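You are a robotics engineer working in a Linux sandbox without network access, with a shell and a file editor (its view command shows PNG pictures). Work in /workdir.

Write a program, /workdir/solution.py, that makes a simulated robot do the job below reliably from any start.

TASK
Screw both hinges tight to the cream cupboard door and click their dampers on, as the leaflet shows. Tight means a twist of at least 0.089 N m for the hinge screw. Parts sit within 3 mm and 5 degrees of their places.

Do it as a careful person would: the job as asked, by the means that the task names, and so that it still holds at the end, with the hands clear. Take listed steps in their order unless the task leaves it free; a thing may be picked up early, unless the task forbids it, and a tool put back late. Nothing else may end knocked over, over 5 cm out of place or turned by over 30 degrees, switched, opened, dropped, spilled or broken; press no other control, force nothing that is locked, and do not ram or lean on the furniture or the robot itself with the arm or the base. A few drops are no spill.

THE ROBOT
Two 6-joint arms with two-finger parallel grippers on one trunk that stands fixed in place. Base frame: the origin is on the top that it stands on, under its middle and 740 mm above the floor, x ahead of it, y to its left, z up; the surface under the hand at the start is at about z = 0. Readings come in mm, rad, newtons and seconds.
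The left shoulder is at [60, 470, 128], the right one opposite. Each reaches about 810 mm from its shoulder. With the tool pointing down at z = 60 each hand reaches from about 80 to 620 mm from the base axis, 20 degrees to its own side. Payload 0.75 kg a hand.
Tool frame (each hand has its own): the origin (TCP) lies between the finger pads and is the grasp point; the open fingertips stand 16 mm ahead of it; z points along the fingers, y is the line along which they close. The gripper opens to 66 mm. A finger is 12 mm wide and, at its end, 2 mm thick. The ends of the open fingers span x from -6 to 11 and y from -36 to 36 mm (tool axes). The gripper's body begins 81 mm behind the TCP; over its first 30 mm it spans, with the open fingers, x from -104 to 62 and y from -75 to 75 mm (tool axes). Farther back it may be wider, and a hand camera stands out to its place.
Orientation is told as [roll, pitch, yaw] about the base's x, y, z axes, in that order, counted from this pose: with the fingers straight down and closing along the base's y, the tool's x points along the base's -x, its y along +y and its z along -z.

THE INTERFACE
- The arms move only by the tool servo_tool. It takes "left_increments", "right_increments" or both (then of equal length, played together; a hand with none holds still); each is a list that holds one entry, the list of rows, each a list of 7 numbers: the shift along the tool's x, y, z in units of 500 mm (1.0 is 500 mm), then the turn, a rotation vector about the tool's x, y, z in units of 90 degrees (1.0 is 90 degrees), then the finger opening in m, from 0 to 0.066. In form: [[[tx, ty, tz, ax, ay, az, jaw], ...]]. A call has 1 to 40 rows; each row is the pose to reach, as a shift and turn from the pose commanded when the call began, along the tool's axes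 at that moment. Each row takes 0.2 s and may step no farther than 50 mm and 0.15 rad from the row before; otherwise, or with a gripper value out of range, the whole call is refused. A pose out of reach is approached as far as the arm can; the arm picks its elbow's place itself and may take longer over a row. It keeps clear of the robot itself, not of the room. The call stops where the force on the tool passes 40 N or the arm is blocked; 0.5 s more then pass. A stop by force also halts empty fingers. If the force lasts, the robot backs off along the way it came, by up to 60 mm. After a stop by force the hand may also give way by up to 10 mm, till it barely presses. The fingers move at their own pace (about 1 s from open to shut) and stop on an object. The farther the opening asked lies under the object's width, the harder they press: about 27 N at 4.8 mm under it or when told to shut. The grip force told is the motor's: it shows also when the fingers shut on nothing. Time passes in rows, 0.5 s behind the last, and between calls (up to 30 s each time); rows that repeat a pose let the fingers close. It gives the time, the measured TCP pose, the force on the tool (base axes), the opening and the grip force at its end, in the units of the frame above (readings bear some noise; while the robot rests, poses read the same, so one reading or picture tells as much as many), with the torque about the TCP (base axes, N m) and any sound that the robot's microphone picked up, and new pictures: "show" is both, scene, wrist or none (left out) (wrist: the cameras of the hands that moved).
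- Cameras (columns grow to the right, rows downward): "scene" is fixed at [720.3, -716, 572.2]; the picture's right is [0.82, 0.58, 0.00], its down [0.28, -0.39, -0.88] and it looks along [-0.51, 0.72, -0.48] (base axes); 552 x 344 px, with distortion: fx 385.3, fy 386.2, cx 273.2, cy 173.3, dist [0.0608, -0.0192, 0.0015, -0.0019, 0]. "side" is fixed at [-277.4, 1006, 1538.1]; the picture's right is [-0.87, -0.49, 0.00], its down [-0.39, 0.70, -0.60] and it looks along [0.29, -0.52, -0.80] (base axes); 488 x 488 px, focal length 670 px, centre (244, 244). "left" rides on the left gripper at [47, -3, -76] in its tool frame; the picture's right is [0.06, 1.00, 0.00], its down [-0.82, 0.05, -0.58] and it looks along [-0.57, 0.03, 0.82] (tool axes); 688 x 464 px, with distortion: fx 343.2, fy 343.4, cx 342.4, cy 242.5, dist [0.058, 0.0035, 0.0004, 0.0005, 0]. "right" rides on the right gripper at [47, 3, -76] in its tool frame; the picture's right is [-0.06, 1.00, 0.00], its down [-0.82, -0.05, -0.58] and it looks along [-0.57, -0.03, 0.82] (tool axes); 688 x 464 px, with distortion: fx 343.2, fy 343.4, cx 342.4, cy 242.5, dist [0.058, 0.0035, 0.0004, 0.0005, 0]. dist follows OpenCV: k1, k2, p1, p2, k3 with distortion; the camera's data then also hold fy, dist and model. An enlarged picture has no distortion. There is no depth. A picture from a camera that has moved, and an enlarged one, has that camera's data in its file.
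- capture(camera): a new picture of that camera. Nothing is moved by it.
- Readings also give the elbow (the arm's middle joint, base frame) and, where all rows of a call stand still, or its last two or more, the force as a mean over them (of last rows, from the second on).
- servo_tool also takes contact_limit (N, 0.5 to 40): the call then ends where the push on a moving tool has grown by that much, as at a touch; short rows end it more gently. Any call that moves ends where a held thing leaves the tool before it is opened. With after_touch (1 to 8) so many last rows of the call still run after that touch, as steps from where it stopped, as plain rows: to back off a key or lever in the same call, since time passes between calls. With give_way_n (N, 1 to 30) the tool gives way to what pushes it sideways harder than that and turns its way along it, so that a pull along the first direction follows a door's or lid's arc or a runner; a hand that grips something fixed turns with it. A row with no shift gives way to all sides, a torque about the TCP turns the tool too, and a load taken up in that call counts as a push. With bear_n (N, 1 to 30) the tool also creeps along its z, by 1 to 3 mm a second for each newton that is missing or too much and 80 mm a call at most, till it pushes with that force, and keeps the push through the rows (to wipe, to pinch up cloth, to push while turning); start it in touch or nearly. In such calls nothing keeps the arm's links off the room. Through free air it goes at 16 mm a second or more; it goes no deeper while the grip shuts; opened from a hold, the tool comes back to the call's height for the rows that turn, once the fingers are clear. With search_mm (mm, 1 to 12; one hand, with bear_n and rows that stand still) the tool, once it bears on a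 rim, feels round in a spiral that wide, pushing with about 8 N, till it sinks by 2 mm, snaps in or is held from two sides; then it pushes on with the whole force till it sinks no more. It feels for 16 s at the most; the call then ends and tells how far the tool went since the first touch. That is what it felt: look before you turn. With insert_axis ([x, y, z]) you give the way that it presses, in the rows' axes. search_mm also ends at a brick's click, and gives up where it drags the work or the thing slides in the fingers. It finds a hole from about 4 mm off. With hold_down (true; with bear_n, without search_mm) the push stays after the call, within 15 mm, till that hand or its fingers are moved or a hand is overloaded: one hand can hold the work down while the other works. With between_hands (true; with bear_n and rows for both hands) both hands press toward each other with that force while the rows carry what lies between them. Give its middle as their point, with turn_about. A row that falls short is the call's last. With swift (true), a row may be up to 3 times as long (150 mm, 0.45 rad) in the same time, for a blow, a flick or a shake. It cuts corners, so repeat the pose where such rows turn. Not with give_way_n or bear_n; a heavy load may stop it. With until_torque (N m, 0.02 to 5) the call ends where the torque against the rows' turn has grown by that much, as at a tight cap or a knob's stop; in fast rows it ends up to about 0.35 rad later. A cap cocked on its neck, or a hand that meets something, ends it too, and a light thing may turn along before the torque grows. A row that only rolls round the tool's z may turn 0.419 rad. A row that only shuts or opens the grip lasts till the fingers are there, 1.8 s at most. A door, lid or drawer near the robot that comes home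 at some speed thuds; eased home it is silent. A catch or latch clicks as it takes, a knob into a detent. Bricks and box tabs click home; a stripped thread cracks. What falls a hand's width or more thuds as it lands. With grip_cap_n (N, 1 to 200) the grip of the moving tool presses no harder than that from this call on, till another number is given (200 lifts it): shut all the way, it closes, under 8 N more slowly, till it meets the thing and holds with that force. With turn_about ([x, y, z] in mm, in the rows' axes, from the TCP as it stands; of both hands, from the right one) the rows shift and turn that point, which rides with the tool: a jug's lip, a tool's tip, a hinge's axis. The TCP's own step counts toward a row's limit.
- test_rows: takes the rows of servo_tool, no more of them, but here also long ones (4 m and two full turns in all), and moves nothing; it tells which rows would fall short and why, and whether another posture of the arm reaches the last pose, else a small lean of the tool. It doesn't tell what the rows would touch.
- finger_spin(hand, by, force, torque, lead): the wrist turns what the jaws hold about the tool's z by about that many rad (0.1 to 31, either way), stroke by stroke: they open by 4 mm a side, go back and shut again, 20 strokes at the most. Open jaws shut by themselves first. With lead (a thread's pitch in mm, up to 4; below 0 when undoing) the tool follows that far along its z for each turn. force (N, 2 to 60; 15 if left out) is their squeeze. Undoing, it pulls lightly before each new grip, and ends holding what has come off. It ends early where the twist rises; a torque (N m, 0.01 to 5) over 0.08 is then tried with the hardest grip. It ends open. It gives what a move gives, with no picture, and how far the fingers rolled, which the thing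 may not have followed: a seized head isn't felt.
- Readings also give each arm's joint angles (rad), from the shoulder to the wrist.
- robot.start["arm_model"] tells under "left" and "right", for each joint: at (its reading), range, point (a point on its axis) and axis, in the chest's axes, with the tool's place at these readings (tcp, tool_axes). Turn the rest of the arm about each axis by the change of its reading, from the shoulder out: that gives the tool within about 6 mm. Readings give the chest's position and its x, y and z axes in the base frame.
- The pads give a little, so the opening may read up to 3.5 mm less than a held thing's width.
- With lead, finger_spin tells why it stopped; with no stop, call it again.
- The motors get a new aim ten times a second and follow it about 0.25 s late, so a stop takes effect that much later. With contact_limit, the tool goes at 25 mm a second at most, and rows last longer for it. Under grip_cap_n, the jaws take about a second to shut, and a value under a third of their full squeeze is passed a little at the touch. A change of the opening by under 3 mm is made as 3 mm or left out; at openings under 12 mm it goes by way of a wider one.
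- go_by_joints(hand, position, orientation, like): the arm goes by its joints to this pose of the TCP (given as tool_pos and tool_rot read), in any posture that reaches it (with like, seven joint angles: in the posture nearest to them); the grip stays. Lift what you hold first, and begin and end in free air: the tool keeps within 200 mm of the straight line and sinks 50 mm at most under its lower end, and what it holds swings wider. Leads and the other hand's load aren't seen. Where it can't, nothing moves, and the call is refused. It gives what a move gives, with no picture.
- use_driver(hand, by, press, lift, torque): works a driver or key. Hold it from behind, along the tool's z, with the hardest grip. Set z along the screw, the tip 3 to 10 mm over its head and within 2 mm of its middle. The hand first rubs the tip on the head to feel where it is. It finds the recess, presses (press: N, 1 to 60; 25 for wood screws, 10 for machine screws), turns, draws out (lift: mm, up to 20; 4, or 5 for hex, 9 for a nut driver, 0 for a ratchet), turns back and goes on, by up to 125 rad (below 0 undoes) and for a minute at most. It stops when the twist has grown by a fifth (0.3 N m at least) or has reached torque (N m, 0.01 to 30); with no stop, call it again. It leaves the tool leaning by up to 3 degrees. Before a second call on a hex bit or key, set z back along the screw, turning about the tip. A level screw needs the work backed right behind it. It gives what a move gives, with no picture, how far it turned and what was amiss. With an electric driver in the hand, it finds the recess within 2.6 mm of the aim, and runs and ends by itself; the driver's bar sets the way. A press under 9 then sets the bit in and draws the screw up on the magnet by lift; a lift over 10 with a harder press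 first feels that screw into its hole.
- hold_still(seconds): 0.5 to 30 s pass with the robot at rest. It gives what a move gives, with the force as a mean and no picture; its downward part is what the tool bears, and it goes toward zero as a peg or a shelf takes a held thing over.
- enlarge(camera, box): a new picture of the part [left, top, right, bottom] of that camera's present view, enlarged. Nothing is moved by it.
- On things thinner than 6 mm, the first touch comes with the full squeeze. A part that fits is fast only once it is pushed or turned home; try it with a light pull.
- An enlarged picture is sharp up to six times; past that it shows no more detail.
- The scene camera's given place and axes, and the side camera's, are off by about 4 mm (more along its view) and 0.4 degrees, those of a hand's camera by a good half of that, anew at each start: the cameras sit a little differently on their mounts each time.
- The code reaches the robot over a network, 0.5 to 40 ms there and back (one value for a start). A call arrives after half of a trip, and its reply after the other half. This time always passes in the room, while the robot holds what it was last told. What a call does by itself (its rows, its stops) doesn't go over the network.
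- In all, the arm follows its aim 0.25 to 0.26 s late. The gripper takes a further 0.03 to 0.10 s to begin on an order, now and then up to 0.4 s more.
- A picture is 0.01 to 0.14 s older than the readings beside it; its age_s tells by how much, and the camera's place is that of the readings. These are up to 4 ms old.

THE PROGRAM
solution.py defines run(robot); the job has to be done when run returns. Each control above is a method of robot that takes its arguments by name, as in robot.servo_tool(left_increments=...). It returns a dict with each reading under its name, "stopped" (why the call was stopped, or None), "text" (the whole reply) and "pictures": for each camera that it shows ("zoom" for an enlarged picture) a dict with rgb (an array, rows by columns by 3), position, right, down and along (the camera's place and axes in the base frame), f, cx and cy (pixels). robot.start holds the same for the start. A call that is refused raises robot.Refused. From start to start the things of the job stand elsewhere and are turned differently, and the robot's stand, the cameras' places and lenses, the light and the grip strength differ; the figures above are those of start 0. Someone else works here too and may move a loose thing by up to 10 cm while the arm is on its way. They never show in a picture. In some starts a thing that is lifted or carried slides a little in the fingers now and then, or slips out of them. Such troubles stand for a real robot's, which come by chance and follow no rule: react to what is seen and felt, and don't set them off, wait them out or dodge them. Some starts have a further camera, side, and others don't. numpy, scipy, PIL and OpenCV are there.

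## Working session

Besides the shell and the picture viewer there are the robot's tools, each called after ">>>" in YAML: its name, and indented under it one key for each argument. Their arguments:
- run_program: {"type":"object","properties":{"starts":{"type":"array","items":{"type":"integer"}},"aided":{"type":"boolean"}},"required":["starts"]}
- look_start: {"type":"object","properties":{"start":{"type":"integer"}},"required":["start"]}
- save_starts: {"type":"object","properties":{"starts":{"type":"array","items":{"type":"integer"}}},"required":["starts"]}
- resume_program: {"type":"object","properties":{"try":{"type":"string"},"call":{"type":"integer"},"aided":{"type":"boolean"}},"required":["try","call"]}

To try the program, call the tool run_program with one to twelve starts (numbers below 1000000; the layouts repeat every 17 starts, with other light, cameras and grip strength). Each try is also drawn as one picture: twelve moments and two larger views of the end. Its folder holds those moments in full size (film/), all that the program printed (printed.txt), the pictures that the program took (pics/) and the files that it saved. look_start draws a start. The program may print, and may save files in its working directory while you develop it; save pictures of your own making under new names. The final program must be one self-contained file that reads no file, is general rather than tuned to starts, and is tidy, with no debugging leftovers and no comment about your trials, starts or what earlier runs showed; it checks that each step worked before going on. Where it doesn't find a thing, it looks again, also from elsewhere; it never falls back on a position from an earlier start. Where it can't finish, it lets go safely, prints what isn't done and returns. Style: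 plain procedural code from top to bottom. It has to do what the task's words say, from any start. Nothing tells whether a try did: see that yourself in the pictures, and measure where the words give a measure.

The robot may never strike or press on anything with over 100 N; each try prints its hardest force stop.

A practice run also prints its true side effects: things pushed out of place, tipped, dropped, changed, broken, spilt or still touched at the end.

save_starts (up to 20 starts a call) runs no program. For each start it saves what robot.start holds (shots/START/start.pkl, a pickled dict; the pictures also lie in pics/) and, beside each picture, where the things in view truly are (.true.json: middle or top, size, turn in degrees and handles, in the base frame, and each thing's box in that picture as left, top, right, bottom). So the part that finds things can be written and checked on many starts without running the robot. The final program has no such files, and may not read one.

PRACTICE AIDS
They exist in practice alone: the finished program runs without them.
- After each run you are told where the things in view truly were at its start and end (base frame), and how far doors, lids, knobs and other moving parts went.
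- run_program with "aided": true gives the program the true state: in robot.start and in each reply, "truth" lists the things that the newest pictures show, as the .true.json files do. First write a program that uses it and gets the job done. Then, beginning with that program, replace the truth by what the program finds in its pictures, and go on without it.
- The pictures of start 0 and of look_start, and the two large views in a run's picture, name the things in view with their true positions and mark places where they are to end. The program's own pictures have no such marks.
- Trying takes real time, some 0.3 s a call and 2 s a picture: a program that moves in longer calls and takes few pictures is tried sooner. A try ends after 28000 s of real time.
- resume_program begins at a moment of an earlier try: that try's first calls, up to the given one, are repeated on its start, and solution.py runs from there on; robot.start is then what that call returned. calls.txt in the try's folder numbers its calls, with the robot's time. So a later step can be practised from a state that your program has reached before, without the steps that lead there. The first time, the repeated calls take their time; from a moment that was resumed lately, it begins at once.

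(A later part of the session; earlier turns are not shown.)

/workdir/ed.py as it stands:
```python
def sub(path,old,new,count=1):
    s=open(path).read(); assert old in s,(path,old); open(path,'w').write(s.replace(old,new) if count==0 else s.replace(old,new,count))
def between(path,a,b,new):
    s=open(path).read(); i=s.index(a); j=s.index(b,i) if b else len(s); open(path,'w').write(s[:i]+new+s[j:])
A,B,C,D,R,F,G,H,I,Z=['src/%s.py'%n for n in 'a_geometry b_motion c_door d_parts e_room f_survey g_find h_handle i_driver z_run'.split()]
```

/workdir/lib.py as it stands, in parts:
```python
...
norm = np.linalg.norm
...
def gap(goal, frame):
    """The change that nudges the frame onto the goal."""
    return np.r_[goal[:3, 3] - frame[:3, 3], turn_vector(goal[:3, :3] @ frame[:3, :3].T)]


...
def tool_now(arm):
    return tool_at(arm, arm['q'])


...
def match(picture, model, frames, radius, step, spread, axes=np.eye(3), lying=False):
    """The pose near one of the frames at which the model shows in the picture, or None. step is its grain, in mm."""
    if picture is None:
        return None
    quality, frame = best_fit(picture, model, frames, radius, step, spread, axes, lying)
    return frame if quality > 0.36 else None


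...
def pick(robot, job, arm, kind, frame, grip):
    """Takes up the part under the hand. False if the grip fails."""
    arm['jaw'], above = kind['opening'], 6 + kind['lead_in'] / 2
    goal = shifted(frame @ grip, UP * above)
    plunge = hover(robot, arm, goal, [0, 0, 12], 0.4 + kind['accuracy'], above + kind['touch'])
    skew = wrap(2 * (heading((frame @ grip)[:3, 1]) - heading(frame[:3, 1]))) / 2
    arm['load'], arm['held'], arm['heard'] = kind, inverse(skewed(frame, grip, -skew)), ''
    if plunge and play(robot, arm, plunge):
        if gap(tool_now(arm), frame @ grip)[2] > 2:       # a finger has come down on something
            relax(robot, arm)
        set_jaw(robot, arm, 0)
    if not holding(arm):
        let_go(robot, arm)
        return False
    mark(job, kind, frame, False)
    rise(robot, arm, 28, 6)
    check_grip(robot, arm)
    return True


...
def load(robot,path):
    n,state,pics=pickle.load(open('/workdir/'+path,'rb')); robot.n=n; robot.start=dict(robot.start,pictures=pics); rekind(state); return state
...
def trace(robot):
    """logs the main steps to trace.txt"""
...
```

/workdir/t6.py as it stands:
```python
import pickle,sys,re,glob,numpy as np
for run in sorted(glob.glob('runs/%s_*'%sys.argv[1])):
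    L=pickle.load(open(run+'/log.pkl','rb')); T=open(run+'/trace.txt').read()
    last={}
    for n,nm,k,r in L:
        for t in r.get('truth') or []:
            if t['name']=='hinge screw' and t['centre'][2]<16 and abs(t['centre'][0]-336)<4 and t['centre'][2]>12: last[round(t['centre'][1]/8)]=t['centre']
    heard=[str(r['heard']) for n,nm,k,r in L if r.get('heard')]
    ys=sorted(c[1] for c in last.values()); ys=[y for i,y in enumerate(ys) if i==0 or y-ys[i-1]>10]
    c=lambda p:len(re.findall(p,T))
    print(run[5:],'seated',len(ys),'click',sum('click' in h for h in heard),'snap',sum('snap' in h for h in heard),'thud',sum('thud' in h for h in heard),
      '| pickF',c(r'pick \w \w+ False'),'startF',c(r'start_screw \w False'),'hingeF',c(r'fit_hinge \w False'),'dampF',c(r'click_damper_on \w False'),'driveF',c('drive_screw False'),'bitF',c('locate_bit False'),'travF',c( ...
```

>>> run_program:
  starts: [336,337,340,342,343,344,345,346,347,349,353,354]
  aided: true

```text
start 336: the program ran to its end; ended at 1364 s after 625 calls; force stops 0; side effects: none; picture: runs/064_start336/film.png
truly, at the start (base frame, mm): cup hinge middle [171.0, 238.0, 11.0], turned -168.0 degrees; cup hinge middle [468.0, 199.0, 11.0], turned 90.0 degrees; hinge damper middle [522.0, 326.0, 9.0], turned 60.0 degrees; hinge screw middle [132.0, -362.0, 3.0], turned 173.0 degrees; hinge damper middle [473.0, 453.0, 9.0], turned -80.0 degrees; hinge screw middle [315.0, -367.0, 3.0], turned -73.0 degrees; cupboard door middle [430.0, -20.0, 9.0], turned -90.0 degrees; electric cross screwdriver middle [501.0, -276.0, 159.0], turned -112.0 degrees; way bar (green end pushed in: it drives in; red: o middle [497.0, -275.0, 108.0], slid to 5.0 (shut -5.0, open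 5.0); electric cross screwdriver shaft middle [502.0, -277.0, 55.0], turned to 0.0 degrees (shut 0.0, open 360.0); cross screwdriver middle [471.0, -355.0, 101.0], turned -112.0 degrees; tool block middle [486.0, -316.0, 35.0], turned -112.0 degrees; leaflet middle [691.0, 108.0, 133.0], turned -87.0 degrees
truly, at the end (base frame, mm): cup hinge middle [294.0, -121.0, 22.0], turned -90.0 degrees; cup hinge middle [295.0, 79.0, 22.0], turned -90.0 degrees; hinge damper middle [286.0, 79.0, 40.0], turned -90.0 degrees; hinge screw middle [335.0, 55.0, 14.0], turned -165.0 degrees; hinge screw middle [336.0, -97.0, 14.0], turned 23.0 degrees; hinge damper middle [286.0, -121.0, 40.0], turned -90.0 degrees; hinge screw middle [335.0, 103.0, 14.0], turned -100.0 degrees; cross screwdriver middle [471.0, -355.0, 101.0], turned -112.0 degrees; electric cross screwdriver middle [500.0, -275.0, 159.0], turned -116.0 degrees; way bar (green end pushed in: it drives in; red: o middle [497.0, -273.0, 108.0], slid to 5.0 (shut -5.0, open 5.0); cupboard door middle [430.0, -21.0, 9.0], turned -90.0 degrees; tool block middle [486.0, -316.0, 35.0], turned -112.0 degrees; electric cross screwdriver shaft middle [502.0, -277.0, 55.0], turned to -8960.3 degrees (shut 0.0, open 360.0)
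truly, parts that move: way bar (green end pushed in: it drives in; red: o slides from -5 (shut) to 5 (open) mm: 5 at the start, 5 to 5 on the way, 5 at the end; electric cross screwdriver shaft turns from 0 (shut) to 360 (open) degrees: 0 at the start, -8960.3 to 0 on the way, -8960.3 at the end
cal@117 hinges@182 screws@403 driven@539 dampers@622 Both hinges are screwed tight and both dampers are on.

start 337: the program ran to its end; ended at 1638 s after 707 calls; force stops 0; side effects: none; picture: runs/064_start337/film.png
truly, at the start (base frame, mm): cup hinge middle [253.0, 414.0, 11.0], turned 107.0 degrees; cup hinge middle [352.0, 266.0, 11.0], turned 166.0 degrees; hinge damper middle [465.0, 296.0, 9.0], turned 96.0 degrees; hinge screw middle [138.0, -99.0, 3.0], turned -109.0 degrees; hinge screw middle [314.0, -313.0, 3.0], turned -125.0 degrees; hinge damper middle [210.0, 102.0, 9.0], turned -85.0 degrees; cupboard door middle [430.0, -70.0, 9.0], turned -90.0 degrees; electric cross screwdriver middle [415.0, -404.0, 159.0], turned -110.0 degrees; way bar (green end pushed in: it drives in; red: o middle [410.0, -403.0, 108.0], slid to 5.0 (shut -5.0, open 5.0); leaflet middle [684.0, -159.0, 133.0], turned -87.0 degrees; tool block middle [401.0, -445.0, 35.0], turned -110.0 degrees; cross screwdriver middle [387.0, -484.0, 101.0], turned -110.0 degrees
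truly, at the end (base frame, mm): cup hinge middle [294.0, 30.0, 22.0], turned -91.0 degrees; cup hinge middle [294.0, -170.0, 22.0], turned -90.0 degrees; hinge damper middle [286.0, -170.0, 40.0], turned -90.0 degrees; hinge damper middle [286.0, 30.0, 40.0], turned -90.0 degrees; electric cross screwdriver middle [418.0, -402.0, 159.0], turned -104.0 degrees; cross screwdriver middle [387.0, -483.0, 101.0], turned -109.0 degrees; way bar (green end pushed in: it drives in; red: o middle [412.0, -402.0, 109.0], slid to 5.0 (shut -5.0, open 5.0); electric cross screwdriver shaft middle [415.0, -404.0, 55.0], turned to -8953.7 degrees (shut 0.0, open 360.0); tool block middle [401.0, -444.0, 35.0], turned -109.0 degrees; cupboard door middle [430.0, -71.0, 9.0], turned -90.0 degrees
truly, parts that move: way bar (green end pushed in: it drives in; red: o slides from -5 (shut) to 5 (open) mm: 5 at the start, 5 to 5 on the way, 5 at the end; electric cross screwdriver shaft turns from 0 (shut) to 360 (open) degrees: 0 at the start, -8953.7 to 0 on the way, -8953.7 at the end
cal@126 hinges@193 screws@491 driven@628 dampers@706 Both hinges are screwed tight and both dampers are on.

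start 340: the program ran to its end; ended at 1333 s after 614 calls; force stops 0; side effects: none; picture: runs/064_start340/film.png
truly, at the start (base frame, mm): cup hinge middle [133.0, 316.0, 11.0], turned -147.0 degrees; cup hinge middle [365.0, 456.0, 11.0], turned 85.0 degrees; hinge damper middle [604.0, 325.0, 9.0], turned 45.0 degrees; hinge damper middle [415.0, 317.0, 9.0], turned 52.0 degrees; electric cross screwdriver middle [390.0, -229.0, 159.0], turned -57.0 degrees; way bar (green end pushed in: it drives in; red: o middle [387.0, -231.0, 108.0], slid to 5.0 (shut -5.0, open 5.0); electric cross screwdriver shaft middle [391.0, -229.0, 55.0], turned to 0.0 degrees (shut 0.0, open 360.0); cross screwdriver middle [437.0, -299.0, 101.0], turned -58.0 degrees; tool block middle [414.0, -264.0, 35.0], turned -58.0 degrees; cupboard door middle [430.0, 80.0, 9.0], turned -90.0 degrees; leaflet middle [687.0, 9.0, 133.0], turned -90.0 degrees
truly, at the end (base frame, mm): cup hinge middle [295.0, -20.0, 22.0], turned -90.0 degrees; cup hinge middle [294.0, 179.0, 22.0], turned -90.0 degrees; hinge damper middle [286.0, -20.0, 40.0], turned -90.0 degrees; hinge screw middle [335.0, -44.0, 14.0], turned 175.0 degrees; hinge screw middle [335.0, 156.0, 14.0], turned 146.0 degrees; hinge damper middle [286.0, 179.0, 40.0], turned -90.0 degrees; hinge screw middle [335.0, 204.0, 14.0], turned -109.0 degrees; hinge screw middle [335.0, 4.0, 14.0], turned -34.0 degrees; cross screwdriver middle [436.0, -299.0, 101.0], turned -57.0 degrees; electric cross screwdriver middle [391.0, -232.0, 159.0], turned -66.0 degrees; way bar (green end pushed in: it drives in; red: o middle [386.0, -233.0, 108.0], slid to 5.0 (shut -5.0, open 5.0); cupboard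 door middle [430.0, 80.0, 9.0], turned -90.0 degrees; electric cross screwdriver shaft middle [391.0, -229.0, 55.0], turned to -9067.4 degrees (shut 0.0, open 360.0); tool block middle [414.0, -264.0, 35.0], turned -57.0 degrees
truly, parts that move: way bar (green end pushed in: it drives in; red: o slides from -5 (shut) to 5 (open) mm: 5 at the start, 5 to 5 on the way, 5 at the end; electric cross screwdriver shaft turns from 0 (shut) to 360 (open) degrees: 0 at the start, -9067.4 to 0 on the way, -9067.4 at the end
cal@119 hinges@166 screws@429 driven@561 dampers@613 Both hinges are screwed tight and both dampers are on.

start 342: the program ran to its end; ended at 1531 s after 697 calls; force stops 0; side effects: none; picture: runs/064_start342/film.png
truly, at the start (base frame, mm): cup hinge middle [214.0, 290.0, 15.0], turned 109.0 degrees; cup hinge middle [443.0, 388.0, 11.0], turned 108.0 degrees; hinge damper middle [408.0, 202.0, 9.0], turned -174.0 degrees; hinge screw middle [188.0, -405.0, 3.0], turned -177.0 degrees; hinge damper middle [186.0, 37.0, 9.0], turned -37.0 degrees; hinge screw middle [412.0, -506.0, 3.0], turned 8.0 degrees; electric cross screwdriver middle [421.0, -286.0, 159.0], turned -101.0 degrees; way bar (green end pushed in: it drives in; red: o middle [417.0, -285.0, 108.0], slid to 5.0 (shut -5.0, open 5.0); cross screwdriver middle [407.0, -369.0, 101.0], turned -101.0 degrees; tool block middle [415.0, -328.0, 35.0], turned -101.0 degrees; cupboard door middle [430.0, -20.0, 9.0], turned -90.0 degrees; leaflet middle [689.0, 12.0, 133.0], turned -89.0 degrees
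truly, at the end (base frame, mm): cup hinge middle [294.0, 80.0, 22.0], turned -91.0 degrees; cup hinge middle [294.0, -120.0, 22.0], turned -91.0 degrees; hinge damper middle [286.0, -120.0, 40.0], turned -90.0 degrees; hinge damper middle [285.0, 80.0, 40.0], turned -90.0 degrees; cross screwdriver middle [407.0, -369.0, 101.0], turned -100.0 degrees; electric cross screwdriver middle [419.0, -284.0, 159.0], turned -100.0 degrees; way bar (green end pushed in: it drives in; red: o middle [416.0, -284.0, 108.0], slid to 5.0 (shut -5.0, open 5.0); tool block middle [414.0, -328.0, 35.0], turned -100.0 degrees; electric cross screwdriver shaft middle [422.0, -286.0, 55.0], turned to -9150.0 degrees (shut 0.0, open 360.0); cupboard door middle [430.0, -20.0, 9.0], turned -90.0 degrees
truly, parts that move: way bar (green end pushed in: it drives in; red: o slides from -5 (shut) to 5 (open) mm: 5 at the start, 5 to 5 on the way, 5 at the end; electric cross screwdriver shaft turns from 0 (shut) to 360 (open) degrees: 0 at the start, -9150 to 0 on the way, -9150 at the end
cal@119 hinges@243 screws@488 driven@628 dampers@696 Both hinges are screwed tight and both dampers are on.

start 343: the program ran to its end; ended at 1610 s after 717 calls; force stops 0; side effects: none; picture: runs/064_start343/film.png
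truly, at the start (base frame, mm): cup hinge middle [607.0, 213.0, 11.0], turned 86.0 degrees; cup hinge middle [279.0, 274.0, 15.0], turned -81.0 degrees; hinge damper middle [164.0, -66.0, 9.0], turned 170.0 degrees; hinge screw middle [394.0, -545.0, 3.0], turned -73.0 degrees; hinge screw middle [307.0, -385.0, 3.0], turned -79.0 degrees; hinge damper middle [423.0, 265.0, 9.0], turned 70.0 degrees; electric cross screwdriver middle [395.0, -353.0, 159.0], turned -70.0 degrees; way bar (green end pushed in: it drives in; red: o middle [391.0, -355.0, 108.0], slid to 5.0 (shut -5.0, open 5.0); electric cross screwdriver shaft middle [396.0, -353.0, 55.0], turned to 0.0 degrees (shut 0.0, open 360.0); cross screwdriver middle [425.0, -432.0, 101.0], turned -70.0 degrees; tool block middle [411.0, -393.0, 35.0], turned -70.0 degrees; cupboard door middle [430.0, -70.0, 9.0], turned -90.0 degrees; leaflet middle [703.0, -156.0, 133.0], turned -91.0 degrees
truly, at the end (base frame, mm): cup hinge middle [294.0, -170.0, 22.0], turned -90.0 degrees; cup hinge middle [294.0, 30.0, 22.0], turned -91.0 degrees; hinge damper middle [286.0, -170.0, 40.0], turned -90.0 degrees; hinge damper middle [286.0, 30.0, 40.0], turned -90.0 degrees; electric cross screwdriver middle [393.0, -354.0, 159.0], turned -64.0 degrees; cross screwdriver middle [425.0, -432.0, 101.0], turned -70.0 degrees; way bar (green end pushed in: it drives in; red: o middle [390.0, -356.0, 108.0], slid to 5.0 (shut -5.0, open 5.0); electric cross screwdriver shaft middle [395.0, -353.0, 55.0], turned to -9208.6 degrees (shut 0.0, open 360.0); tool block middle [411.0, -393.0, 35.0], turned -70.0 degrees; cupboard door middle [430.0, -70.0, 9.0], turned -90.0 degrees
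truly, parts that move: way bar (green end pushed in: it drives in; red: o slides from -5 (shut) to 5 (open) mm: 5 at the start, 5 to 5 on the way, 5 at the end; electric cross screwdriver shaft turns from 0 (shut) to 360 (open) degrees: 0 at the start, -9208.6 to 0 on the way, -9208.6 at the end
cal@117 hinges@185 screws@524 driven@663 dampers@716 Both hinges are screwed tight and both dampers are on.

start 344: the program ran to its end; ended at 1404 s after 643 calls; force stops 0; side effects: none; picture: runs/064_start344/film.png
truly, at the start (base frame, mm): cup hinge middle [333.0, 342.0, 11.0], turned 69.0 degrees; cup hinge middle [261.0, 223.0, 15.0], turned 72.0 degrees; hinge damper middle [503.0, 262.0, 9.0], turned -50.0 degrees; hinge screw middle [247.0, -14.0, 3.0], turned 167.0 degrees; hinge damper middle [393.0, 233.0, 9.0], turned -41.0 degrees; hinge screw middle [276.0, -57.0, 3.0], turned 156.0 degrees; cupboard door middle [430.0, -20.0, 9.0], turned -90.0 degrees; electric cross screwdriver middle [390.0, -324.0, 159.0], turned -54.0 degrees; way bar (green end pushed in: it drives in; red: o middle [386.0, -327.0, 108.0], slid to 5.0 (shut -5.0, open 5.0); electric cross screwdriver shaft middle [390.0, -324.0, 55.0], turned to 0.0 degrees (shut 0.0, open 360.0); cross screwdriver middle [440.0, -392.0, 101.0], turned -54.0 degrees; tool block middle [416.0, -359.0, 35.0], turned -54.0 degrees; leaflet middle [692.0, -52.0, 133.0], turned -90.0 degrees
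truly, at the end (base frame, mm): cup hinge middle [294.0, 80.0, 22.0], turned -90.0 degrees; cup hinge middle [294.0, -120.0, 22.0], turned -90.0 degrees; hinge damper middle [286.0, 80.0, 40.0], turned -90.0 degrees; hinge screw middle [335.0, 104.0, 14.0], turned -127.0 degrees; hinge screw middle [335.0, -144.0, 14.0], turned 101.0 degrees; hinge damper middle [285.0, -120.0, 40.0], turned -90.0 degrees; hinge screw middle [335.0, -96.0, 14.0], turned -168.0 degrees; electric cross screwdriver middle [388.0, -325.0, 159.0], turned -51.0 degrees; cross screwdriver middle [440.0, -392.0, 101.0], turned -54.0 degrees; way bar (green end pushed in: it drives in; red: o middle [385.0, -328.0, 108.0], slid to 5.0 (shut -5.0, open 5.0); electric cross screwdriver shaft middle [390.0, -324.0, 55.0], turned to -9247.9 degrees (shut 0.0, open 360.0); tool block middle [416.0, -359.0, 35.0], turned -54.0 degrees; cupboard door middle [430.0, -20.0, 9.0], turned -90.0 degrees
truly, parts that move: way bar (green end pushed in: it drives in; red: o slides from -5 (shut) to 5 (open) mm: 5 at the start, 5 to 5 on the way, 5 at the end; electric cross screwdriver shaft turns from 0 (shut) to 360 (open) degrees: 0 at the start, -9247.9 to 0 on the way, -9247.9 at the end
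cal@121 hinges@209 screws@441 driven@576 dampers@642 Both hinges are screwed tight and both dampers are on.

start 345: the program ran to its end; ended at 1667 s after 756 calls; force stops 0; side effects: none; picture: runs/064_start345/film.png
truly, at the start (base frame, mm): cup hinge middle [214.0, 296.0, 11.0], turned 169.0 degrees; cup hinge middle [135.0, 137.0, 11.0], turned 73.0 degrees; hinge damper middle [425.0, 251.0, 9.0], turned 12.0 degrees; hinge screw middle [195.0, -422.0, 3.0], turned -104.0 degrees; hinge screw middle [134.0, -54.0, 3.0], turned -158.0 degrees; hinge damper middle [524.0, 212.0, 9.0], turned -145.0 degrees; hinge screw middle [270.0, -429.0, 3.0], turned -54.0 degrees; hinge screw middle [257.0, -192.0, 3.0], turned -163.0 degrees; electric cross screwdriver middle [396.0, -319.0, 159.0], turned -82.0 degrees; way bar (green end pushed in: it drives in; red: o middle [392.0, -320.0, 108.0], slid to 5.0 (shut -5.0, open 5.0); electric cross screwdriver shaft middle [397.0, -319.0, 55.0], turned to 0.0 degrees (shut 0.0, open 360.0); cupboard door middle [430.0, -20.0, 9.0], turned -90.0 degrees; cross screwdriver middle [409.0, -402.0, 101.0], turned -82.0 degrees; tool block middle [403.0, -361.0, 35.0], turned -82.0 degrees; leaflet middle [689.0, -42.0, 133.0], turned -90.0 degrees
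truly, at the end (base frame, mm): cup hinge middle [294.0, 80.0, 22.0], turned -90.0 degrees; cup hinge middle [294.0, -120.0, 22.0], turned -90.0 degrees; hinge damper middle [286.0, -120.0, 40.0], turned -90.0 degrees; hinge screw middle [336.0, -96.0, 14.0], turned -139.0 degrees; hinge screw middle [336.0, 104.0, 14.0], turned 102.0 degrees; hinge damper middle [286.0, 80.0, 40.0], turned -90.0 degrees; hinge screw middle [336.0, 56.0, 14.0], turned 131.0 degrees; hinge screw middle [336.0, -144.0, 14.0], turned -65.0 degrees; electric cross screwdriver middle [395.0, -321.0, 159.0], turned -86.0 degrees; cross screwdriver middle [409.0, -402.0, 101.0], turned -82.0 degrees; way bar (green end pushed in: it drives in; red: o middle [391.0, -321.0, 108.0], slid to 5.0 (shut -5.0, open 5.0); electric cross screwdriver shaft middle [397.0, -319.0, 55.0], turned to -9029.7 degrees (shut 0.0, open 360.0); tool block middle [403.0, -361.0, 35.0], turned -82.0 degrees; cupboard door middle [430.0, -20.0, 9.0], turned -90.0 degrees
truly, parts that move: way bar (green end pushed in: it drives in; red: o slides from -5 (shut) to 5 (open) mm: 5 at the start, 5 to 5 on the way, 5 at the end; electric cross screwdriver shaft turns from 0 (shut) to 360 (open) degrees: 0 at the start, -9029.7 to 0 on the way, -9029.7 at the end
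cal@114 hinges@195 screws@548 driven@686 dampers@755 Both hinges are screwed tight and both dampers are on.

start 346: the program ran to its end; ended at 1529 s after 671 calls; force stops 0; side effects: none; picture: runs/064_start346/film.png
truly, at the start (base frame, mm): cup hinge middle [524.0, 346.0, 11.0], turned -81.0 degrees; cup hinge middle [234.0, 77.0, 11.0], turned 119.0 degrees; hinge damper middle [221.0, 215.0, 9.0], turned 54.0 degrees; hinge screw middle [215.0, -134.0, 3.0], turned -92.0 degrees; hinge damper middle [490.0, 447.0, 9.0], turned 102.0 degrees; hinge screw middle [177.0, -38.0, 4.0], turned -159.0 degrees; hinge screw middle [89.0, -168.0, 3.0], turned 180.0 degrees; cupboard door middle [430.0, 30.0, 9.0], turned -90.0 degrees; electric cross screwdriver middle [466.0, -263.0, 159.0], turned -100.0 degrees; way bar (green end pushed in: it drives in; red: o middle [462.0, -262.0, 108.0], slid to 5.0 (shut -5.0, open 5.0); electric cross screwdriver shaft middle [467.0, -264.0, 55.0], turned to 0.0 degrees (shut 0.0, open 360.0); cross screwdriver middle [452.0, -346.0, 101.0], turned -100.0 degrees; tool block middle [460.0, -306.0, 35.0], turned -100.0 degrees; leaflet middle [707.0, 92.0, 133.0], turned -90.0 degrees
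truly, at the end (base frame, mm): cup hinge middle [294.0, -70.0, 22.0], turned -90.0 degrees; cup hinge middle [295.0, 130.0, 22.0], turned -90.0 degrees; hinge damper middle [286.0, 130.0, 40.0], turned -90.0 degrees; hinge screw middle [336.0, 106.0, 14.0], turned -136.0 degrees; hinge damper middle [286.0, -70.0, 40.0], turned -90.0 degrees; hinge screw middle [336.0, -46.0, 14.0], turned -56.0 degrees; hinge screw middle [335.0, -94.0, 14.0], turned -94.0 degrees; cross screwdriver middle [452.0, -346.0, 101.0], turned -100.0 degrees; electric cross screwdriver middle [465.0, -263.0, 159.0], turned -108.0 degrees; way bar (green end pushed in: it drives in; red: o middle [461.0, -261.0, 108.0], slid to 5.0 (shut -5.0, open 5.0); cupboard door middle [430.0, 30.0, 9.0], turned -90.0 degrees; tool block middle [459.0, -306.0, 35.0], turned -100.0 degrees; electric cross screwdriver shaft middle [467.0, -263.0, 55.0], turned to -9068.7 degrees (shut 0.0, open 360.0)
truly, parts that move: way bar (green end pushed in: it drives in; red: o slides from -5 (shut) to 5 (open) mm: 5 at the start, 5 to 5 on the way, 5 at the end; electric cross screwdriver shaft turns from 0 (shut) to 360 (open) degrees: 0 at the start, -9068.7 to 0 on the way, -9068.7 at the end
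cal@123 hinges@190 screws@465 driven@604 dampers@670 Both hinges are screwed tight and both dampers are on.

start 347: the program ran to its end; ended at 1368 s after 600 calls; force stops 0; side effects: none; picture: runs/064_start347/film.png
truly, at the start (base frame, mm): cup hinge middle [402.0, 313.0, 11.0], turned 87.0 degrees; cup hinge middle [231.0, 185.0, 11.0], turned 29.0 degrees; hinge damper middle [620.0, 364.0, 9.0], turned 138.0 degrees; hinge screw middle [177.0, 36.0, 3.0], turned 163.0 degrees; hinge screw middle [415.0, -276.0, 3.0], turned -28.0 degrees; hinge damper middle [551.0, 219.0, 9.0], turned -26.0 degrees; hinge screw middle [182.0, -92.0, 3.0], turned -19.0 degrees; hinge screw middle [123.0, -162.0, 3.0], turned -157.0 degrees; cupboard door middle [430.0, -20.0, 9.0], turned -90.0 degrees; electric cross screwdriver middle [504.0, -284.0, 159.0], turned -91.0 degrees; way bar (green end pushed in: it drives in; red: o middle [499.0, -285.0, 108.0], slid to 5.0 (shut -5.0, open 5.0); cross screwdriver middle [504.0, -369.0, 101.0], turned -91.0 degrees; tool block middle [504.0, -327.0, 35.0], turned -91.0 degrees; leaflet middle [696.0, -16.0, 133.0], turned -89.0 degrees
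truly, at the end (base frame, mm): cup hinge middle [295.0, -120.0, 22.0], turned -90.0 degrees; cup hinge middle [295.0, 80.0, 22.0], turned -90.0 degrees; hinge damper middle [286.0, -120.0, 40.0], turned -90.0 degrees; hinge screw middle [336.0, -144.0, 14.0], turned -59.0 degrees; hinge screw middle [335.0, 56.0, 14.0], turned 144.0 degrees; hinge damper middle [286.0, 80.0, 40.0], turned -90.0 degrees; hinge screw middle [335.0, 104.0, 14.0], turned -167.0 degrees; hinge screw middle [336.0, -96.0, 14.0], turned -114.0 degrees; cross screwdriver middle [504.0, -369.0, 101.0], turned -91.0 degrees; electric cross screwdriver middle [503.0, -284.0, 159.0], turned -91.0 degrees; way bar (green end pushed in: it drives in; red: o middle [499.0, -284.0, 108.0], slid to 5.0 (shut -5.0, open 5.0); cupboard door middle [430.0, -20.0, 9.0], turned -90.0 degrees; tool block middle [505.0, -327.0, 35.0], turned -91.0 degrees; electric cross screwdriver shaft middle [505.0, -284.0, 55.0], turned to -9916.0 degrees (shut 0.0, open 360.0)
truly, parts that move: way bar (green end pushed in: it drives in; red: o slides from -5 (shut) to 5 (open) mm: 5 at the start, 5 to 5 on the way, 5 at the end; electric cross screwdriver shaft turns from 0 (shut) to 360 (open) degrees: 0 at the start, -9916 to 0 on the way, -9916 at the end
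cal@115 hinges@186 screws@348 driven@515 dampers@597 Both hinges are screwed tight and both dampers are on.

start 349: the program ran to its end; ended at 1399 s after 625 calls; force stops 0; side effects: none; picture: runs/064_start349/film.png
truly, at the start (base frame, mm): cup hinge middle [269.0, 404.0, 11.0], turned 38.0 degrees; cup hinge middle [288.0, 233.0, 15.0], turned -73.0 degrees; hinge damper middle [504.0, 347.0, 9.0], turned 18.0 degrees; hinge damper middle [412.0, 225.0, 9.0], turned 0.0 degrees; hinge screw middle [313.0, -326.0, 3.0], turned -57.0 degrees; electric cross screwdriver middle [412.0, -288.0, 159.0], turned -62.0 degrees; cupboard door middle [430.0, -20.0, 9.0], turned -90.0 degrees; way bar (green end pushed in: it drives in; red: o middle [408.0, -290.0, 108.0], slid to 5.0 (shut -5.0, open 5.0); electric cross screwdriver shaft middle [413.0, -288.0, 55.0], turned to 0.0 degrees (shut 0.0, open 360.0); cross screwdriver middle [453.0, -361.0, 101.0], turned -62.0 degrees; tool block middle [433.0, -325.0, 35.0], turned -62.0 degrees; leaflet middle [692.0, -6.0, 133.0], turned -90.0 degrees
truly, at the end (base frame, mm): cup hinge middle [295.0, -121.0, 22.0], turned -90.0 degrees; cup hinge middle [295.0, 79.0, 22.0], turned -90.0 degrees; hinge damper middle [286.0, 79.0, 40.0], turned -90.0 degrees; hinge damper middle [286.0, -121.0, 40.0], turned -90.0 degrees; electric cross screwdriver middle [412.0, -291.0, 159.0], turned -66.0 degrees; cross screwdriver middle [453.0, -361.0, 101.0], turned -62.0 degrees; way bar (green end pushed in: it drives in; red: o middle [408.0, -292.0, 108.0], slid to 5.0 (shut -5.0, open 5.0); electric cross screwdriver shaft middle [413.0, -288.0, 55.0], turned to -8966.1 degrees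 (shut 0.0, open 360.0); tool block middle [433.0, -325.0, 35.0], turned -62.0 degrees; cupboard door middle [430.0, -21.0, 9.0], turned -90.0 degrees
truly, parts that move: way bar (green end pushed in: it drives in; red: o slides from -5 (shut) to 5 (open) mm: 5 at the start, 5 to 5 on the way, 5 at the end; electric cross screwdriver shaft turns from 0 (shut) to 360 (open) degrees: 0 at the start, -8966.1 to 0 on the way, -8966.1 at the end
cal@113 hinges@178 screws@398 driven@548 dampers@622 Both hinges are screwed tight and both dampers are on.

start 353: the program ran to its end; ended at 1559 s after 689 calls; force stops 0; side effects: none; picture: runs/064_start353/film.png
truly, at the start (base frame, mm): cup hinge middle [171.0, 238.0, 11.0], turned -168.0 degrees; cup hinge middle [468.0, 199.0, 11.0], turned 90.0 degrees; hinge damper middle [522.0, 326.0, 9.0], turned 60.0 degrees; hinge screw middle [132.0, -362.0, 3.0], turned 173.0 degrees; hinge screw middle [161.0, -215.0, 3.0], turned -144.0 degrees; hinge damper middle [473.0, 453.0, 9.0], turned -80.0 degrees; hinge screw middle [374.0, -273.0, 3.0], turned -126.0 degrees; hinge screw middle [315.0, -367.0, 3.0], turned -73.0 degrees; electric cross screwdriver middle [501.0, -276.0, 159.0], turned -112.0 degrees; way bar (green end pushed in: it drives in; red: o middle [497.0, -275.0, 108.0], slid to 5.0 (shut -5.0, open 5.0); cross screwdriver middle [471.0, -355.0, 101.0], turned -112.0 degrees; electric cross screwdriver shaft middle [502.0, -277.0, 55.0], turned to 0.0 degrees (shut 0.0, open 360.0); cupboard door middle [430.0, -20.0, 9.0], turned -90.0 degrees; tool block middle [486.0, -316.0, 35.0], turned -112.0 degrees; leaflet middle [691.0, 108.0, 133.0], turned -87.0 degrees
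truly, at the end (base frame, mm): cup hinge middle [295.0, 80.0, 22.0], turned -90.0 degrees; cup hinge middle [294.0, -120.0, 22.0], turned -90.0 degrees; hinge damper middle [286.0, -120.0, 40.0], turned -90.0 degrees; hinge screw middle [336.0, 56.0, 14.0], turned -123.0 degrees; hinge screw middle [335.0, -96.0, 14.0], turned -44.0 degrees; hinge damper middle [287.0, 80.0, 40.0], turned -90.0 degrees; hinge screw middle [336.0, 104.0, 14.0], turned -107.0 degrees; hinge screw middle [335.0, -144.0, 14.0], turned -55.0 degrees; cross screwdriver middle [471.0, -355.0, 101.0], turned -111.0 degrees; electric cross screwdriver middle [500.0, -275.0, 159.0], turned -117.0 degrees; way bar (green end pushed in: it drives in; red: o middle [496.0, -274.0, 108.0], slid to 5.0 (shut -5.0, open 5.0); cupboard door middle [430.0, -20.0, 9.0], turned -90.0 degrees; tool block middle [486.0, -317.0, 35.0], turned -111.0 degrees; electric cross screwdriver shaft middle [501.0, -276.0, 55.0], turned to -9009.0 degrees (shut 0.0, open 360.0)
truly, parts that move: way bar (green end pushed in: it drives in; red: o slides from -5 (shut) to 5 (open) mm: 5 at the start, 5 to 5 on the way, 5 at the end; electric cross screwdriver shaft turns from 0 (shut) to 360 (open) degrees: 0 at the start, -9009 to 0 on the way, -9009 at the end
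cal@114 hinges@178 screws@466 driven@600 dampers@686 Both hinges are screwed tight and both dampers are on.

start 354: the program ran to its end; ended at 1412 s after 636 calls; force stops 1, the hardest at 49 N; side effects: none; picture: runs/064_start354/film.png
truly, at the start (base frame, mm): cup hinge middle [253.0, 414.0, 11.0], turned 107.0 degrees; cup hinge middle [352.0, 266.0, 11.0], turned 166.0 degrees; hinge damper middle [465.0, 296.0, 9.0], turned 96.0 degrees; hinge screw middle [138.0, -99.0, 3.0], turned -109.0 degrees; hinge screw middle [314.0, -313.0, 3.0], turned -125.0 degrees; hinge damper middle [210.0, 102.0, 9.0], turned -85.0 degrees; hinge screw middle [233.0, -42.0, 3.0], turned 83.0 degrees; hinge screw middle [214.0, -94.0, 3.0], turned -8.0 degrees; cupboard door middle [430.0, -70.0, 9.0], turned -90.0 degrees; electric cross screwdriver middle [415.0, -404.0, 159.0], turned -110.0 degrees; way bar (green end pushed in: it drives in; red: o middle [410.0, -403.0, 108.0], slid to 5.0 (shut -5.0, open 5.0); electric cross screwdriver shaft middle [415.0, -405.0, 55.0], turned to 0.0 degrees (shut 0.0, open 360.0); leaflet middle [684.0, -159.0, 133.0], turned -87.0 degrees
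truly, at the end (base frame, mm): cup hinge middle [294.0, -170.0, 22.0], turned -90.0 degrees; cup hinge middle [295.0, 30.0, 22.0], turned -90.0 degrees; hinge damper middle [286.0, -170.0, 40.0], turned -90.0 degrees; hinge damper middle [286.0, 30.0, 40.0], turned -90.0 degrees; hinge screw middle [336.0, 54.0, 14.0], turned -86.0 degrees; hinge screw middle [336.0, -194.0, 14.0], turned -78.0 degrees; electric cross screwdriver middle [415.0, -402.0, 159.0], turned -111.0 degrees; cross screwdriver middle [387.0, -484.0, 101.0], turned -110.0 degrees; way bar (green end pushed in: it drives in; red: o middle [410.0, -402.0, 108.0], slid to 5.0 (shut -5.0, open 5.0); electric cross screwdriver shaft middle [416.0, -405.0, 55.0], turned to -9178.1 degrees (shut 0.0, open 360.0); tool block middle [401.0, -445.0, 35.0], turned -110.0 degrees; cupboard door middle [430.0, -70.0, 9.0], turned -90.0 degrees
truly, parts that move: way bar (green end pushed in: it drives in; red: o slides from -5 (shut) to 5 (open) mm: 5 at the start, 5 to 5 on the way, 5 at the end; electric cross screwdriver shaft turns from 0 (shut) to 360 (open) degrees: 0 at the start, -9178.1 to 0 on the way, -9178.1 at the end
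cal@117 hinges@179 screws@433 driven@570 dampers@635 Both hinges are screwed tight and both dampers are on.
```

```bash
cd /workdir; python3 t6.py 064; grep -n -B7 -A5 "STOP" runs/064_start354/trace.txt | grep -v best_fit | cut -c1-230; echo; grep -n "drive_screw\|draw_out" runs/064_start347/trace.txt | cut -c1-150
```

```text
064_start336 seated 4 click 4 snap 2 thud 0 | pickF 0 startF 0 hingeF 0 dampF 0 driveF 0 bitF 0 travF 0 STOP 0 lay 4 layNone 0 surv 0
064_start337 seated 4 click 4 snap 2 thud 0 | pickF 0 startF 0 hingeF 0 dampF 0 driveF 0 bitF 0 travF 0 STOP 0 lay 4 layNone 0 surv 1
064_start340 seated 4 click 4 snap 2 thud 0 | pickF 1 startF 0 hingeF 0 dampF 0 driveF 0 bitF 0 travF 0 STOP 0 lay 2 layNone 0 surv 1
064_start342 seated 4 click 4 snap 2 thud 0 | pickF 0 startF 0 hingeF 1 dampF 0 driveF 0 bitF 0 travF 1 STOP 1 lay 6 layNone 1 surv 0
064_start343 seated 4 click 4 snap 2 thud 0 | pickF 0 startF 0 hingeF 0 dampF 0 driveF 0 bitF 0 travF 0 STOP 0 lay 4 layNone 0 surv 2
064_start344 seated 4 click 4 snap 2 thud 0 | pickF 3 startF 1 hingeF 0 dampF 0 driveF 0 bitF 0 travF 0 STOP 0 lay 5 layNone 0 surv 0
064_start345 seated 4 click 4 snap 2 thud 0 | pickF 0 startF 0 hingeF 0 dampF 0 driveF 0 bitF 0 travF 0 STOP 0 lay 6 layNone 0 surv 1
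064_start346 seated 4 click 4 snap 2 thud 0 | pickF 2 startF 0 hingeF 0 dampF 0 driveF 0 bitF 0 travF 0 STOP 1 lay 1 layNone 0 surv 1
064_start347 seated 4 click 4 snap 2 thud 0 | pickF 0 startF 0 hingeF 0 dampF 0 driveF 0 bitF 0 travF 0 STOP 0 lay 4 layNone 0 surv 0
064_start349 seated 4 click 4 snap 2 thud 0 | pickF 0 startF 0 hingeF 0 dampF 0 driveF 0 bitF 0 travF 0 STOP 0 lay 4 layNone 0 surv 0
064_start353 seated 4 click 4 snap 2 thud 0 | pickF 0 startF 1 hingeF 0 dampF 0 driveF 0 bitF 0 travF 0 STOP 0 lay 5 layNone 0 surv 0
064_start354 seated 4 click 4 snap 2 thud 0 | pickF 0 startF 0 hingeF 0 dampF 0 driveF 0 bitF 0 travF 0 STOP 1 lay 5 layNone 0 surv 0
77-193-193 find_load r True held [-2.57 -0.12 11.76] p-100 skew9 w 7.80 at [-183.34 -198.22   29.39]
78-190-197 lay_down <[-183.  -198.     4.4] z[-0.93 -0.33  0.16]>
79-197-197 choose_way r 0
81-200-202 hover r True at [-187.24 -200.13   15.5 ] miss [-0.57  0.   -0.42]
82-203   play in pick nose [-170.52 -192.38    1.57] tips [-184.74 -198.41    2.47] F (-11.40 -8.40 19.50) 
83:203-204 play STOP r stopped in row 1 (right hand): the force on the tool passed its limit at 49 N (the readings are from after the stop); the commanded pose is now the measured one () [-182.97 -203.01    1.94] 11.10
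85-208-208 find_load r True held [ 2.95  0.06 15.09] p46 skew5 w 7.70 at [-181.73 -203.66   31.15]
86-200-208 pick r screw True [-183.89 -198.92    4.16] w 7.70
88-211-211 find_load r True held [ 3.36  0.07 14.03] p45 skew5 w 7.70 at [-93.67 -76.94  56.05]

250:373   play in drive_screw nose [-94.45 -76.1   32.86] tips [-85.06 -63.33 178.23] F (-1.20 1.00 3.50) 
262:384-388 draw_out [ 0.45  0.68 17.37] (-1.80 1.00 -12.50)
263:362-388 drive_screw True
278:400   play in drive_screw nose [ -93.93 -123.83   32.81] tips [ -84.01 -112.34  178.52] F (-0.90 1.50 5.10) click
290:411-415 draw_out [ 0.29 -2.81 18.9 ] (-0.70 0.50 -12.50)
291:388-415 drive_screw True
302:427   play in drive_screw nose [-93.71 124.42  32.82] tips [-86.9  138.23 178.86] F (-2.10 -1.10 3.90) click
312:436-440 draw_out [ 0.43 -4.55 16.62] (-0.30 0.10 -11.60)
313:415-440 drive_screw True
324:455   play in drive_screw nose [-94.3   76.62  32.06] tips [-86.99  90.83 177.56] F (1.60 1.00 1.40) click
328:458-462 draw_out [ 2.43 -4.79 18.95] (-1.30 -0.70 -11.50)
348:480   play in drive_screw nose [-93.99  76.    32.59] tips [-87.04  90.01 180.71] F (-0.70 -0.70 4.50) 
360:491-495 draw_out [-0.52 -4.08 18.17] (0.00 0.60 -10.70)
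361:440-495 drive_screw True
```

```bash
cd /workdir; python3 - <<'E'
import glob,pickle,re,numpy as np
rows=[]
for d in sorted(glob.glob('runs/06[34]_*')):
    L={n:(nm,k,r) for n,nm,k,r in pickle.load(open(d+'/log.pkl','rb'))}; T=open(d+'/trace.txt').read().split('\n')
    for i,l in enumerate(T):
        m=re.match(r'(\d+)\s+play in pick',l)
        if m:
            n=int(m.group(1)); s=list(L[n][1])[0].split('_')[0]
            nxt=next(x for x in T[i:] if ' pick ' in x and 'play in' not in x).split()
            F=lambda n:np.array(L[n][2].get(s+'_ft_force',[0,0,0]))
            P=lambda n:np.array(L[n][2].get(s+'_tool_pos',[0,0,0]))
            rows.append((nxt[3],nxt[4]=='True',F(n-1)[2],F(n)[2],np.linalg.norm(F(n+1)),np.linalg.norm((P(n+1)-P(n))[:2]),P(n+1)[2]-P(n)[2]))
for kind in ('screw','hinge','damper'):
    R=np.array([r[1:] for r in rows if r[0]==kind],float); print(kind,len(R),'ok',R[:,0].mean().round(2))
    for lo,hi in ((-9,5),(5,9),(9,13),(13,17),(17,22),(22,60)):
        S=R[(R[:,2]>=lo)&(R[:,2]<hi)]
        if len(S): print('  Fz',lo,hi,'n',len(S),'ok',S[:,0].mean().round(2),'hoverF %.1f'%S[:,1].mean(),'|F| after med/max %.0f %.0f'%(np.median(S[:,3]),S[:,3].max()),'shift %.1f dz %.1f'%(S[:,4].mean(),S[:,5].mean()))
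E
```

```text
screw 158 ok 0.95
  Fz -9 5 n 6 ok 0.83 hoverF 4.4 |F| after med/max 4 7 shift 0.5 dz -0.5
  Fz 5 9 n 50 ok 1.0 hoverF 3.7 |F| after med/max 8 13 shift 2.4 dz -0.4
  Fz 9 13 n 53 ok 0.94 hoverF 3.9 |F| after med/max 9 15 shift 2.8 dz -0.4
  Fz 13 17 n 29 ok 1.0 hoverF 4.0 |F| after med/max 12 23 shift 3.1 dz -0.4
  Fz 17 22 n 12 ok 0.83 hoverF 4.1 |F| after med/max 15 22 shift 3.4 dz -0.5
  Fz 22 60 n 8 ok 0.75 hoverF 4.1 |F| after med/max 16 23 shift 3.1 dz -1.0
hinge 73 ok 1.0
  Fz -9 5 n 68 ok 1.0 hoverF 3.8 |F| after med/max 5 13 shift 0.6 dz -0.9
  Fz 5 9 n 4 ok 1.0 hoverF 4.4 |F| after med/max 5 9 shift 1.7 dz -0.7
  Fz 22 60 n 1 ok 1.0 hoverF 4.3 |F| after med/max 5 5 shift 4.6 dz -1.6
damper 68 ok 1.0
  Fz -9 5 n 65 ok 1.0 hoverF 3.6 |F| after med/max 5 16 shift 0.6 dz -1.0
  Fz 5 9 n 3 ok 1.0 hoverF 3.7 |F| after med/max 5 8 shift 0.6 dz -0.6
```

```bash
cd /workdir; python3 - <<'E'
from ed import *
sub(H,"""        if gap(tool_now(arm), frame @ grip)[2] > 2:       # a finger has come down on something
""","""        if arm['reply'][arm['side'] + '_ft_force'][2] > 16:       # fingers that press so hard can't slide shut
""")
E
for s in 344 346 340; do echo == $s; grep -B4 -A1 "pick . [a-z]* False" runs/064_start$s/trace.txt | grep -v "relay_way\|choose_way" | cut -c1-175; done; echo == 342; grep -B5 -A8 "STOP" runs/064_start342/trace.txt | cut -c1-200
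```

```text
== 344
262-262 best_fit screw_model q 0.53 <[-280.2 -189.2    3.9] z[-0.7   0.7   0.13]> d 
262-263 hover r True at [-282.43 -186.45   15.45] miss [0.02 0.56 0.14]
264   play in pick nose [-269.89 -198.37    5.17] tips [-280.49 -187.12    4.66] F (-3.30 -4.10 18.00) 
262-269 pick r screw False [-280.2  -189.18    3.86] w 20.00
271-271 best_fit screw_model q 0.53 <[-273.  -193.4    4.6] z[-0.75  0.64  0.18]> d 
273-273 best_fit screw_model q 0.52 <[-275.  -192.2    4.3] z[-0.76  0.63  0.11]> d 
273-274 hover r True at [-277.39 -189.9    15.73] miss [0.11 0.36 0.03]
275   play in pick nose [-263.1  -200.65    5.91] tips [-274.68 -190.42    5.19] F (-3.00 -2.20 18.10) 
273-280 pick r screw False [-275.03 -192.21    4.29] w 20.00
282-282 best_fit screw_model q 0.56 <[-266.2 -198.9    4. ] z[-0.72  0.67  0.2 ]> d 
--
289-289 best_fit screw_model q 0.61 <[-230.4 -401.     3.5] z[-0.37  0.89  0.27]> d 
289-290 hover r True at [-230.87 -398.97   15.13] miss [-0.03  0.   -0.3 ]
291   play in pick nose [-217.16 -408.09    0.52] tips [-232.26 -397.35    2.42] F (0.30 -2.90 22.90) 
289-296 pick r screw False [-230.37 -400.98    3.53] w 20.20
298-298 best_fit screw_model q 0.54 <[-222.  -397.9    4.5] z[0.38 0.86 0.35]> d 
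== 346
272-272 best_fit screw_model q 0.57 <[-210.4 -159.7    5. ] z[0.83 0.51 0.24]> d 
272-274 hover r True at [-208.46 -158.24   15.82] miss [-0.16  0.14 -0.67]
275   play in pick nose [-223.34 -167.06    4.38] tips [-208.86 -159.88    5.13] F (-0.70 3.70 12.90) 
277-278 play STOP r stopped in row 3 (right hand): the held thing left the tool; the commanded pose is now the measured one () [-208.24 -158.28    8.67] 0.00
272-281 pick r screw False [-210.38 -159.7     5.04] w 20.00
284-284 best_fit screw_model q 0.36 <[-197.6 -183.9    4.1] z[0.96 0.01 0.29]> d 
--
324-324 best_fit screw_model q 0.45 <[-145.7  -62.3    5. ] z[0.22 0.95 0.21]> d 
324-327 hover r True at [-144.72  -59.15   15.63] miss [ 0.45  0.74 -0.69]
328   play in pick nose [-148.53  -76.32    6.48] tips [-145.49  -60.43    6.47] F (3.50 8.00 12.80) 
324-333 pick r screw False [-145.73  -62.3     4.97] w 20.00
335-335 best_fit screw_model q 0.52 <[-151.2  -64.1    4.6] z[0.14 0.97 0.22]> d 
== 340
383-383 best_fit screw_model q 0.60 <[-255.7 -430.3    5. ] z[-0.73  0.65  0.2 ]> d 
383-385 hover r True at [-256.52 -428.76   17.12] miss [0.46 0.22 0.44]
386   play in pick nose [-239.95 -431.72    4.41] tips [-258.38 -427.59    5.49] F (0.10 -4.50 28.20) 
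383-392 pick r screw False [-255.7  -430.35    5.01] w 19.90
394-394 best_fit screw_model q 0.58 <[-251.6 -430.3    4.6] z[0.26 0.94 0.22]> d 
== 342
196-199 hover r True at [ 14.04 -42.34  44.78] miss [-0.92  0.36 -0.33]
200   play in pick nose [-15.68 -19.59  20.34] tips [ 13.41 -42.8   28.43] F (1.90 3.80 3.80) 
204-204 best_fit hinge_model q 0.68 <[-13.8 -22.1  57.7] z[ 0.14 -0.12  0.98]> d [ 0.37 -0.06  2.96]
204-204 find_load r True held [35.25  0.14 14.03] p-1 skew-1 w 16.00 at [-13.79 -22.12  57.74]
196-204 pick r hinge True [-12.49 -20.49  33.91] w 16.00
204-205 play STOP r stopped in row 24 (right hand): the held thing left the tool; the commanded pose is now the measured one () [-51.62 -50.58  78.57] 0.00
204-205 travel FAILED r [ 0.98  0.32  1.7  -0.03  1.14 -2.2 ] stopped in row 24 (right hand): the held thing left the tool; the commanded pose is now the measured one
204-205 fit_hinge r False [-100.5 -100.    20.8] 
205-208 lay_down None
211-211 best_fit hinge_model q 0.61 <[-59.5 -65.6  33.7] z[0.04 0.19 0.98]> d 
211-211 choose_way r 0
213-213 best_fit hinge_model q 0.63 <[-58.9 -64.7  34.2] z[0.05 0.18 0.98]> d 
213-215 hover r True at [-50.22 -29.68  46.25] miss [0.8  0.59 0.68]
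216   play in pick nose [-58.74 -66.8   21.23] tips [-50.28 -30.59  29.41] F (1.80 3.40 3.40) 
```

```bash
cd /workdir; cat src/[a-z]_*.py > solution.py; cp solution.py final_v2.py; python3 lint.py 120 v | tail -1; python3 -c "import solution; print('ok')"; grep -n "truth\|open(\|pickle" solution.py; sed -n '/^def pick/,/^def carry/p' solution.py
```

```text
long 0
ok
def pick(robot, job, arm, kind, frame, grip):
    """Takes up the part under the hand. False if the grip fails."""
    arm['jaw'], above = kind['opening'], 6 + kind['lead_in'] / 2
    goal = shifted(frame @ grip, UP * above)
    plunge = hover(robot, arm, goal, [0, 0, 12], 0.4 + kind['accuracy'], above + kind['touch'])
    skew = wrap(2 * (heading((frame @ grip)[:3, 1]) - heading(frame[:3, 1]))) / 2
    arm['load'], arm['held'], arm['heard'] = kind, inverse(skewed(frame, grip, -skew)), ''
    if plunge and play(robot, arm, plunge):
        if arm['reply'][arm['side'] + '_ft_force'][2] > 16:       # fingers that press so hard can't slide shut
            relax(robot, arm)
        set_jaw(robot, arm, 0)
    if not holding(arm):
        let_go(robot, arm)
        return False
    mark(job, kind, frame, False)
    rise(robot, arm, 28, 6)
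    check_grip(robot, arm)
    return True


def carry(robot, job, arm, place):
```

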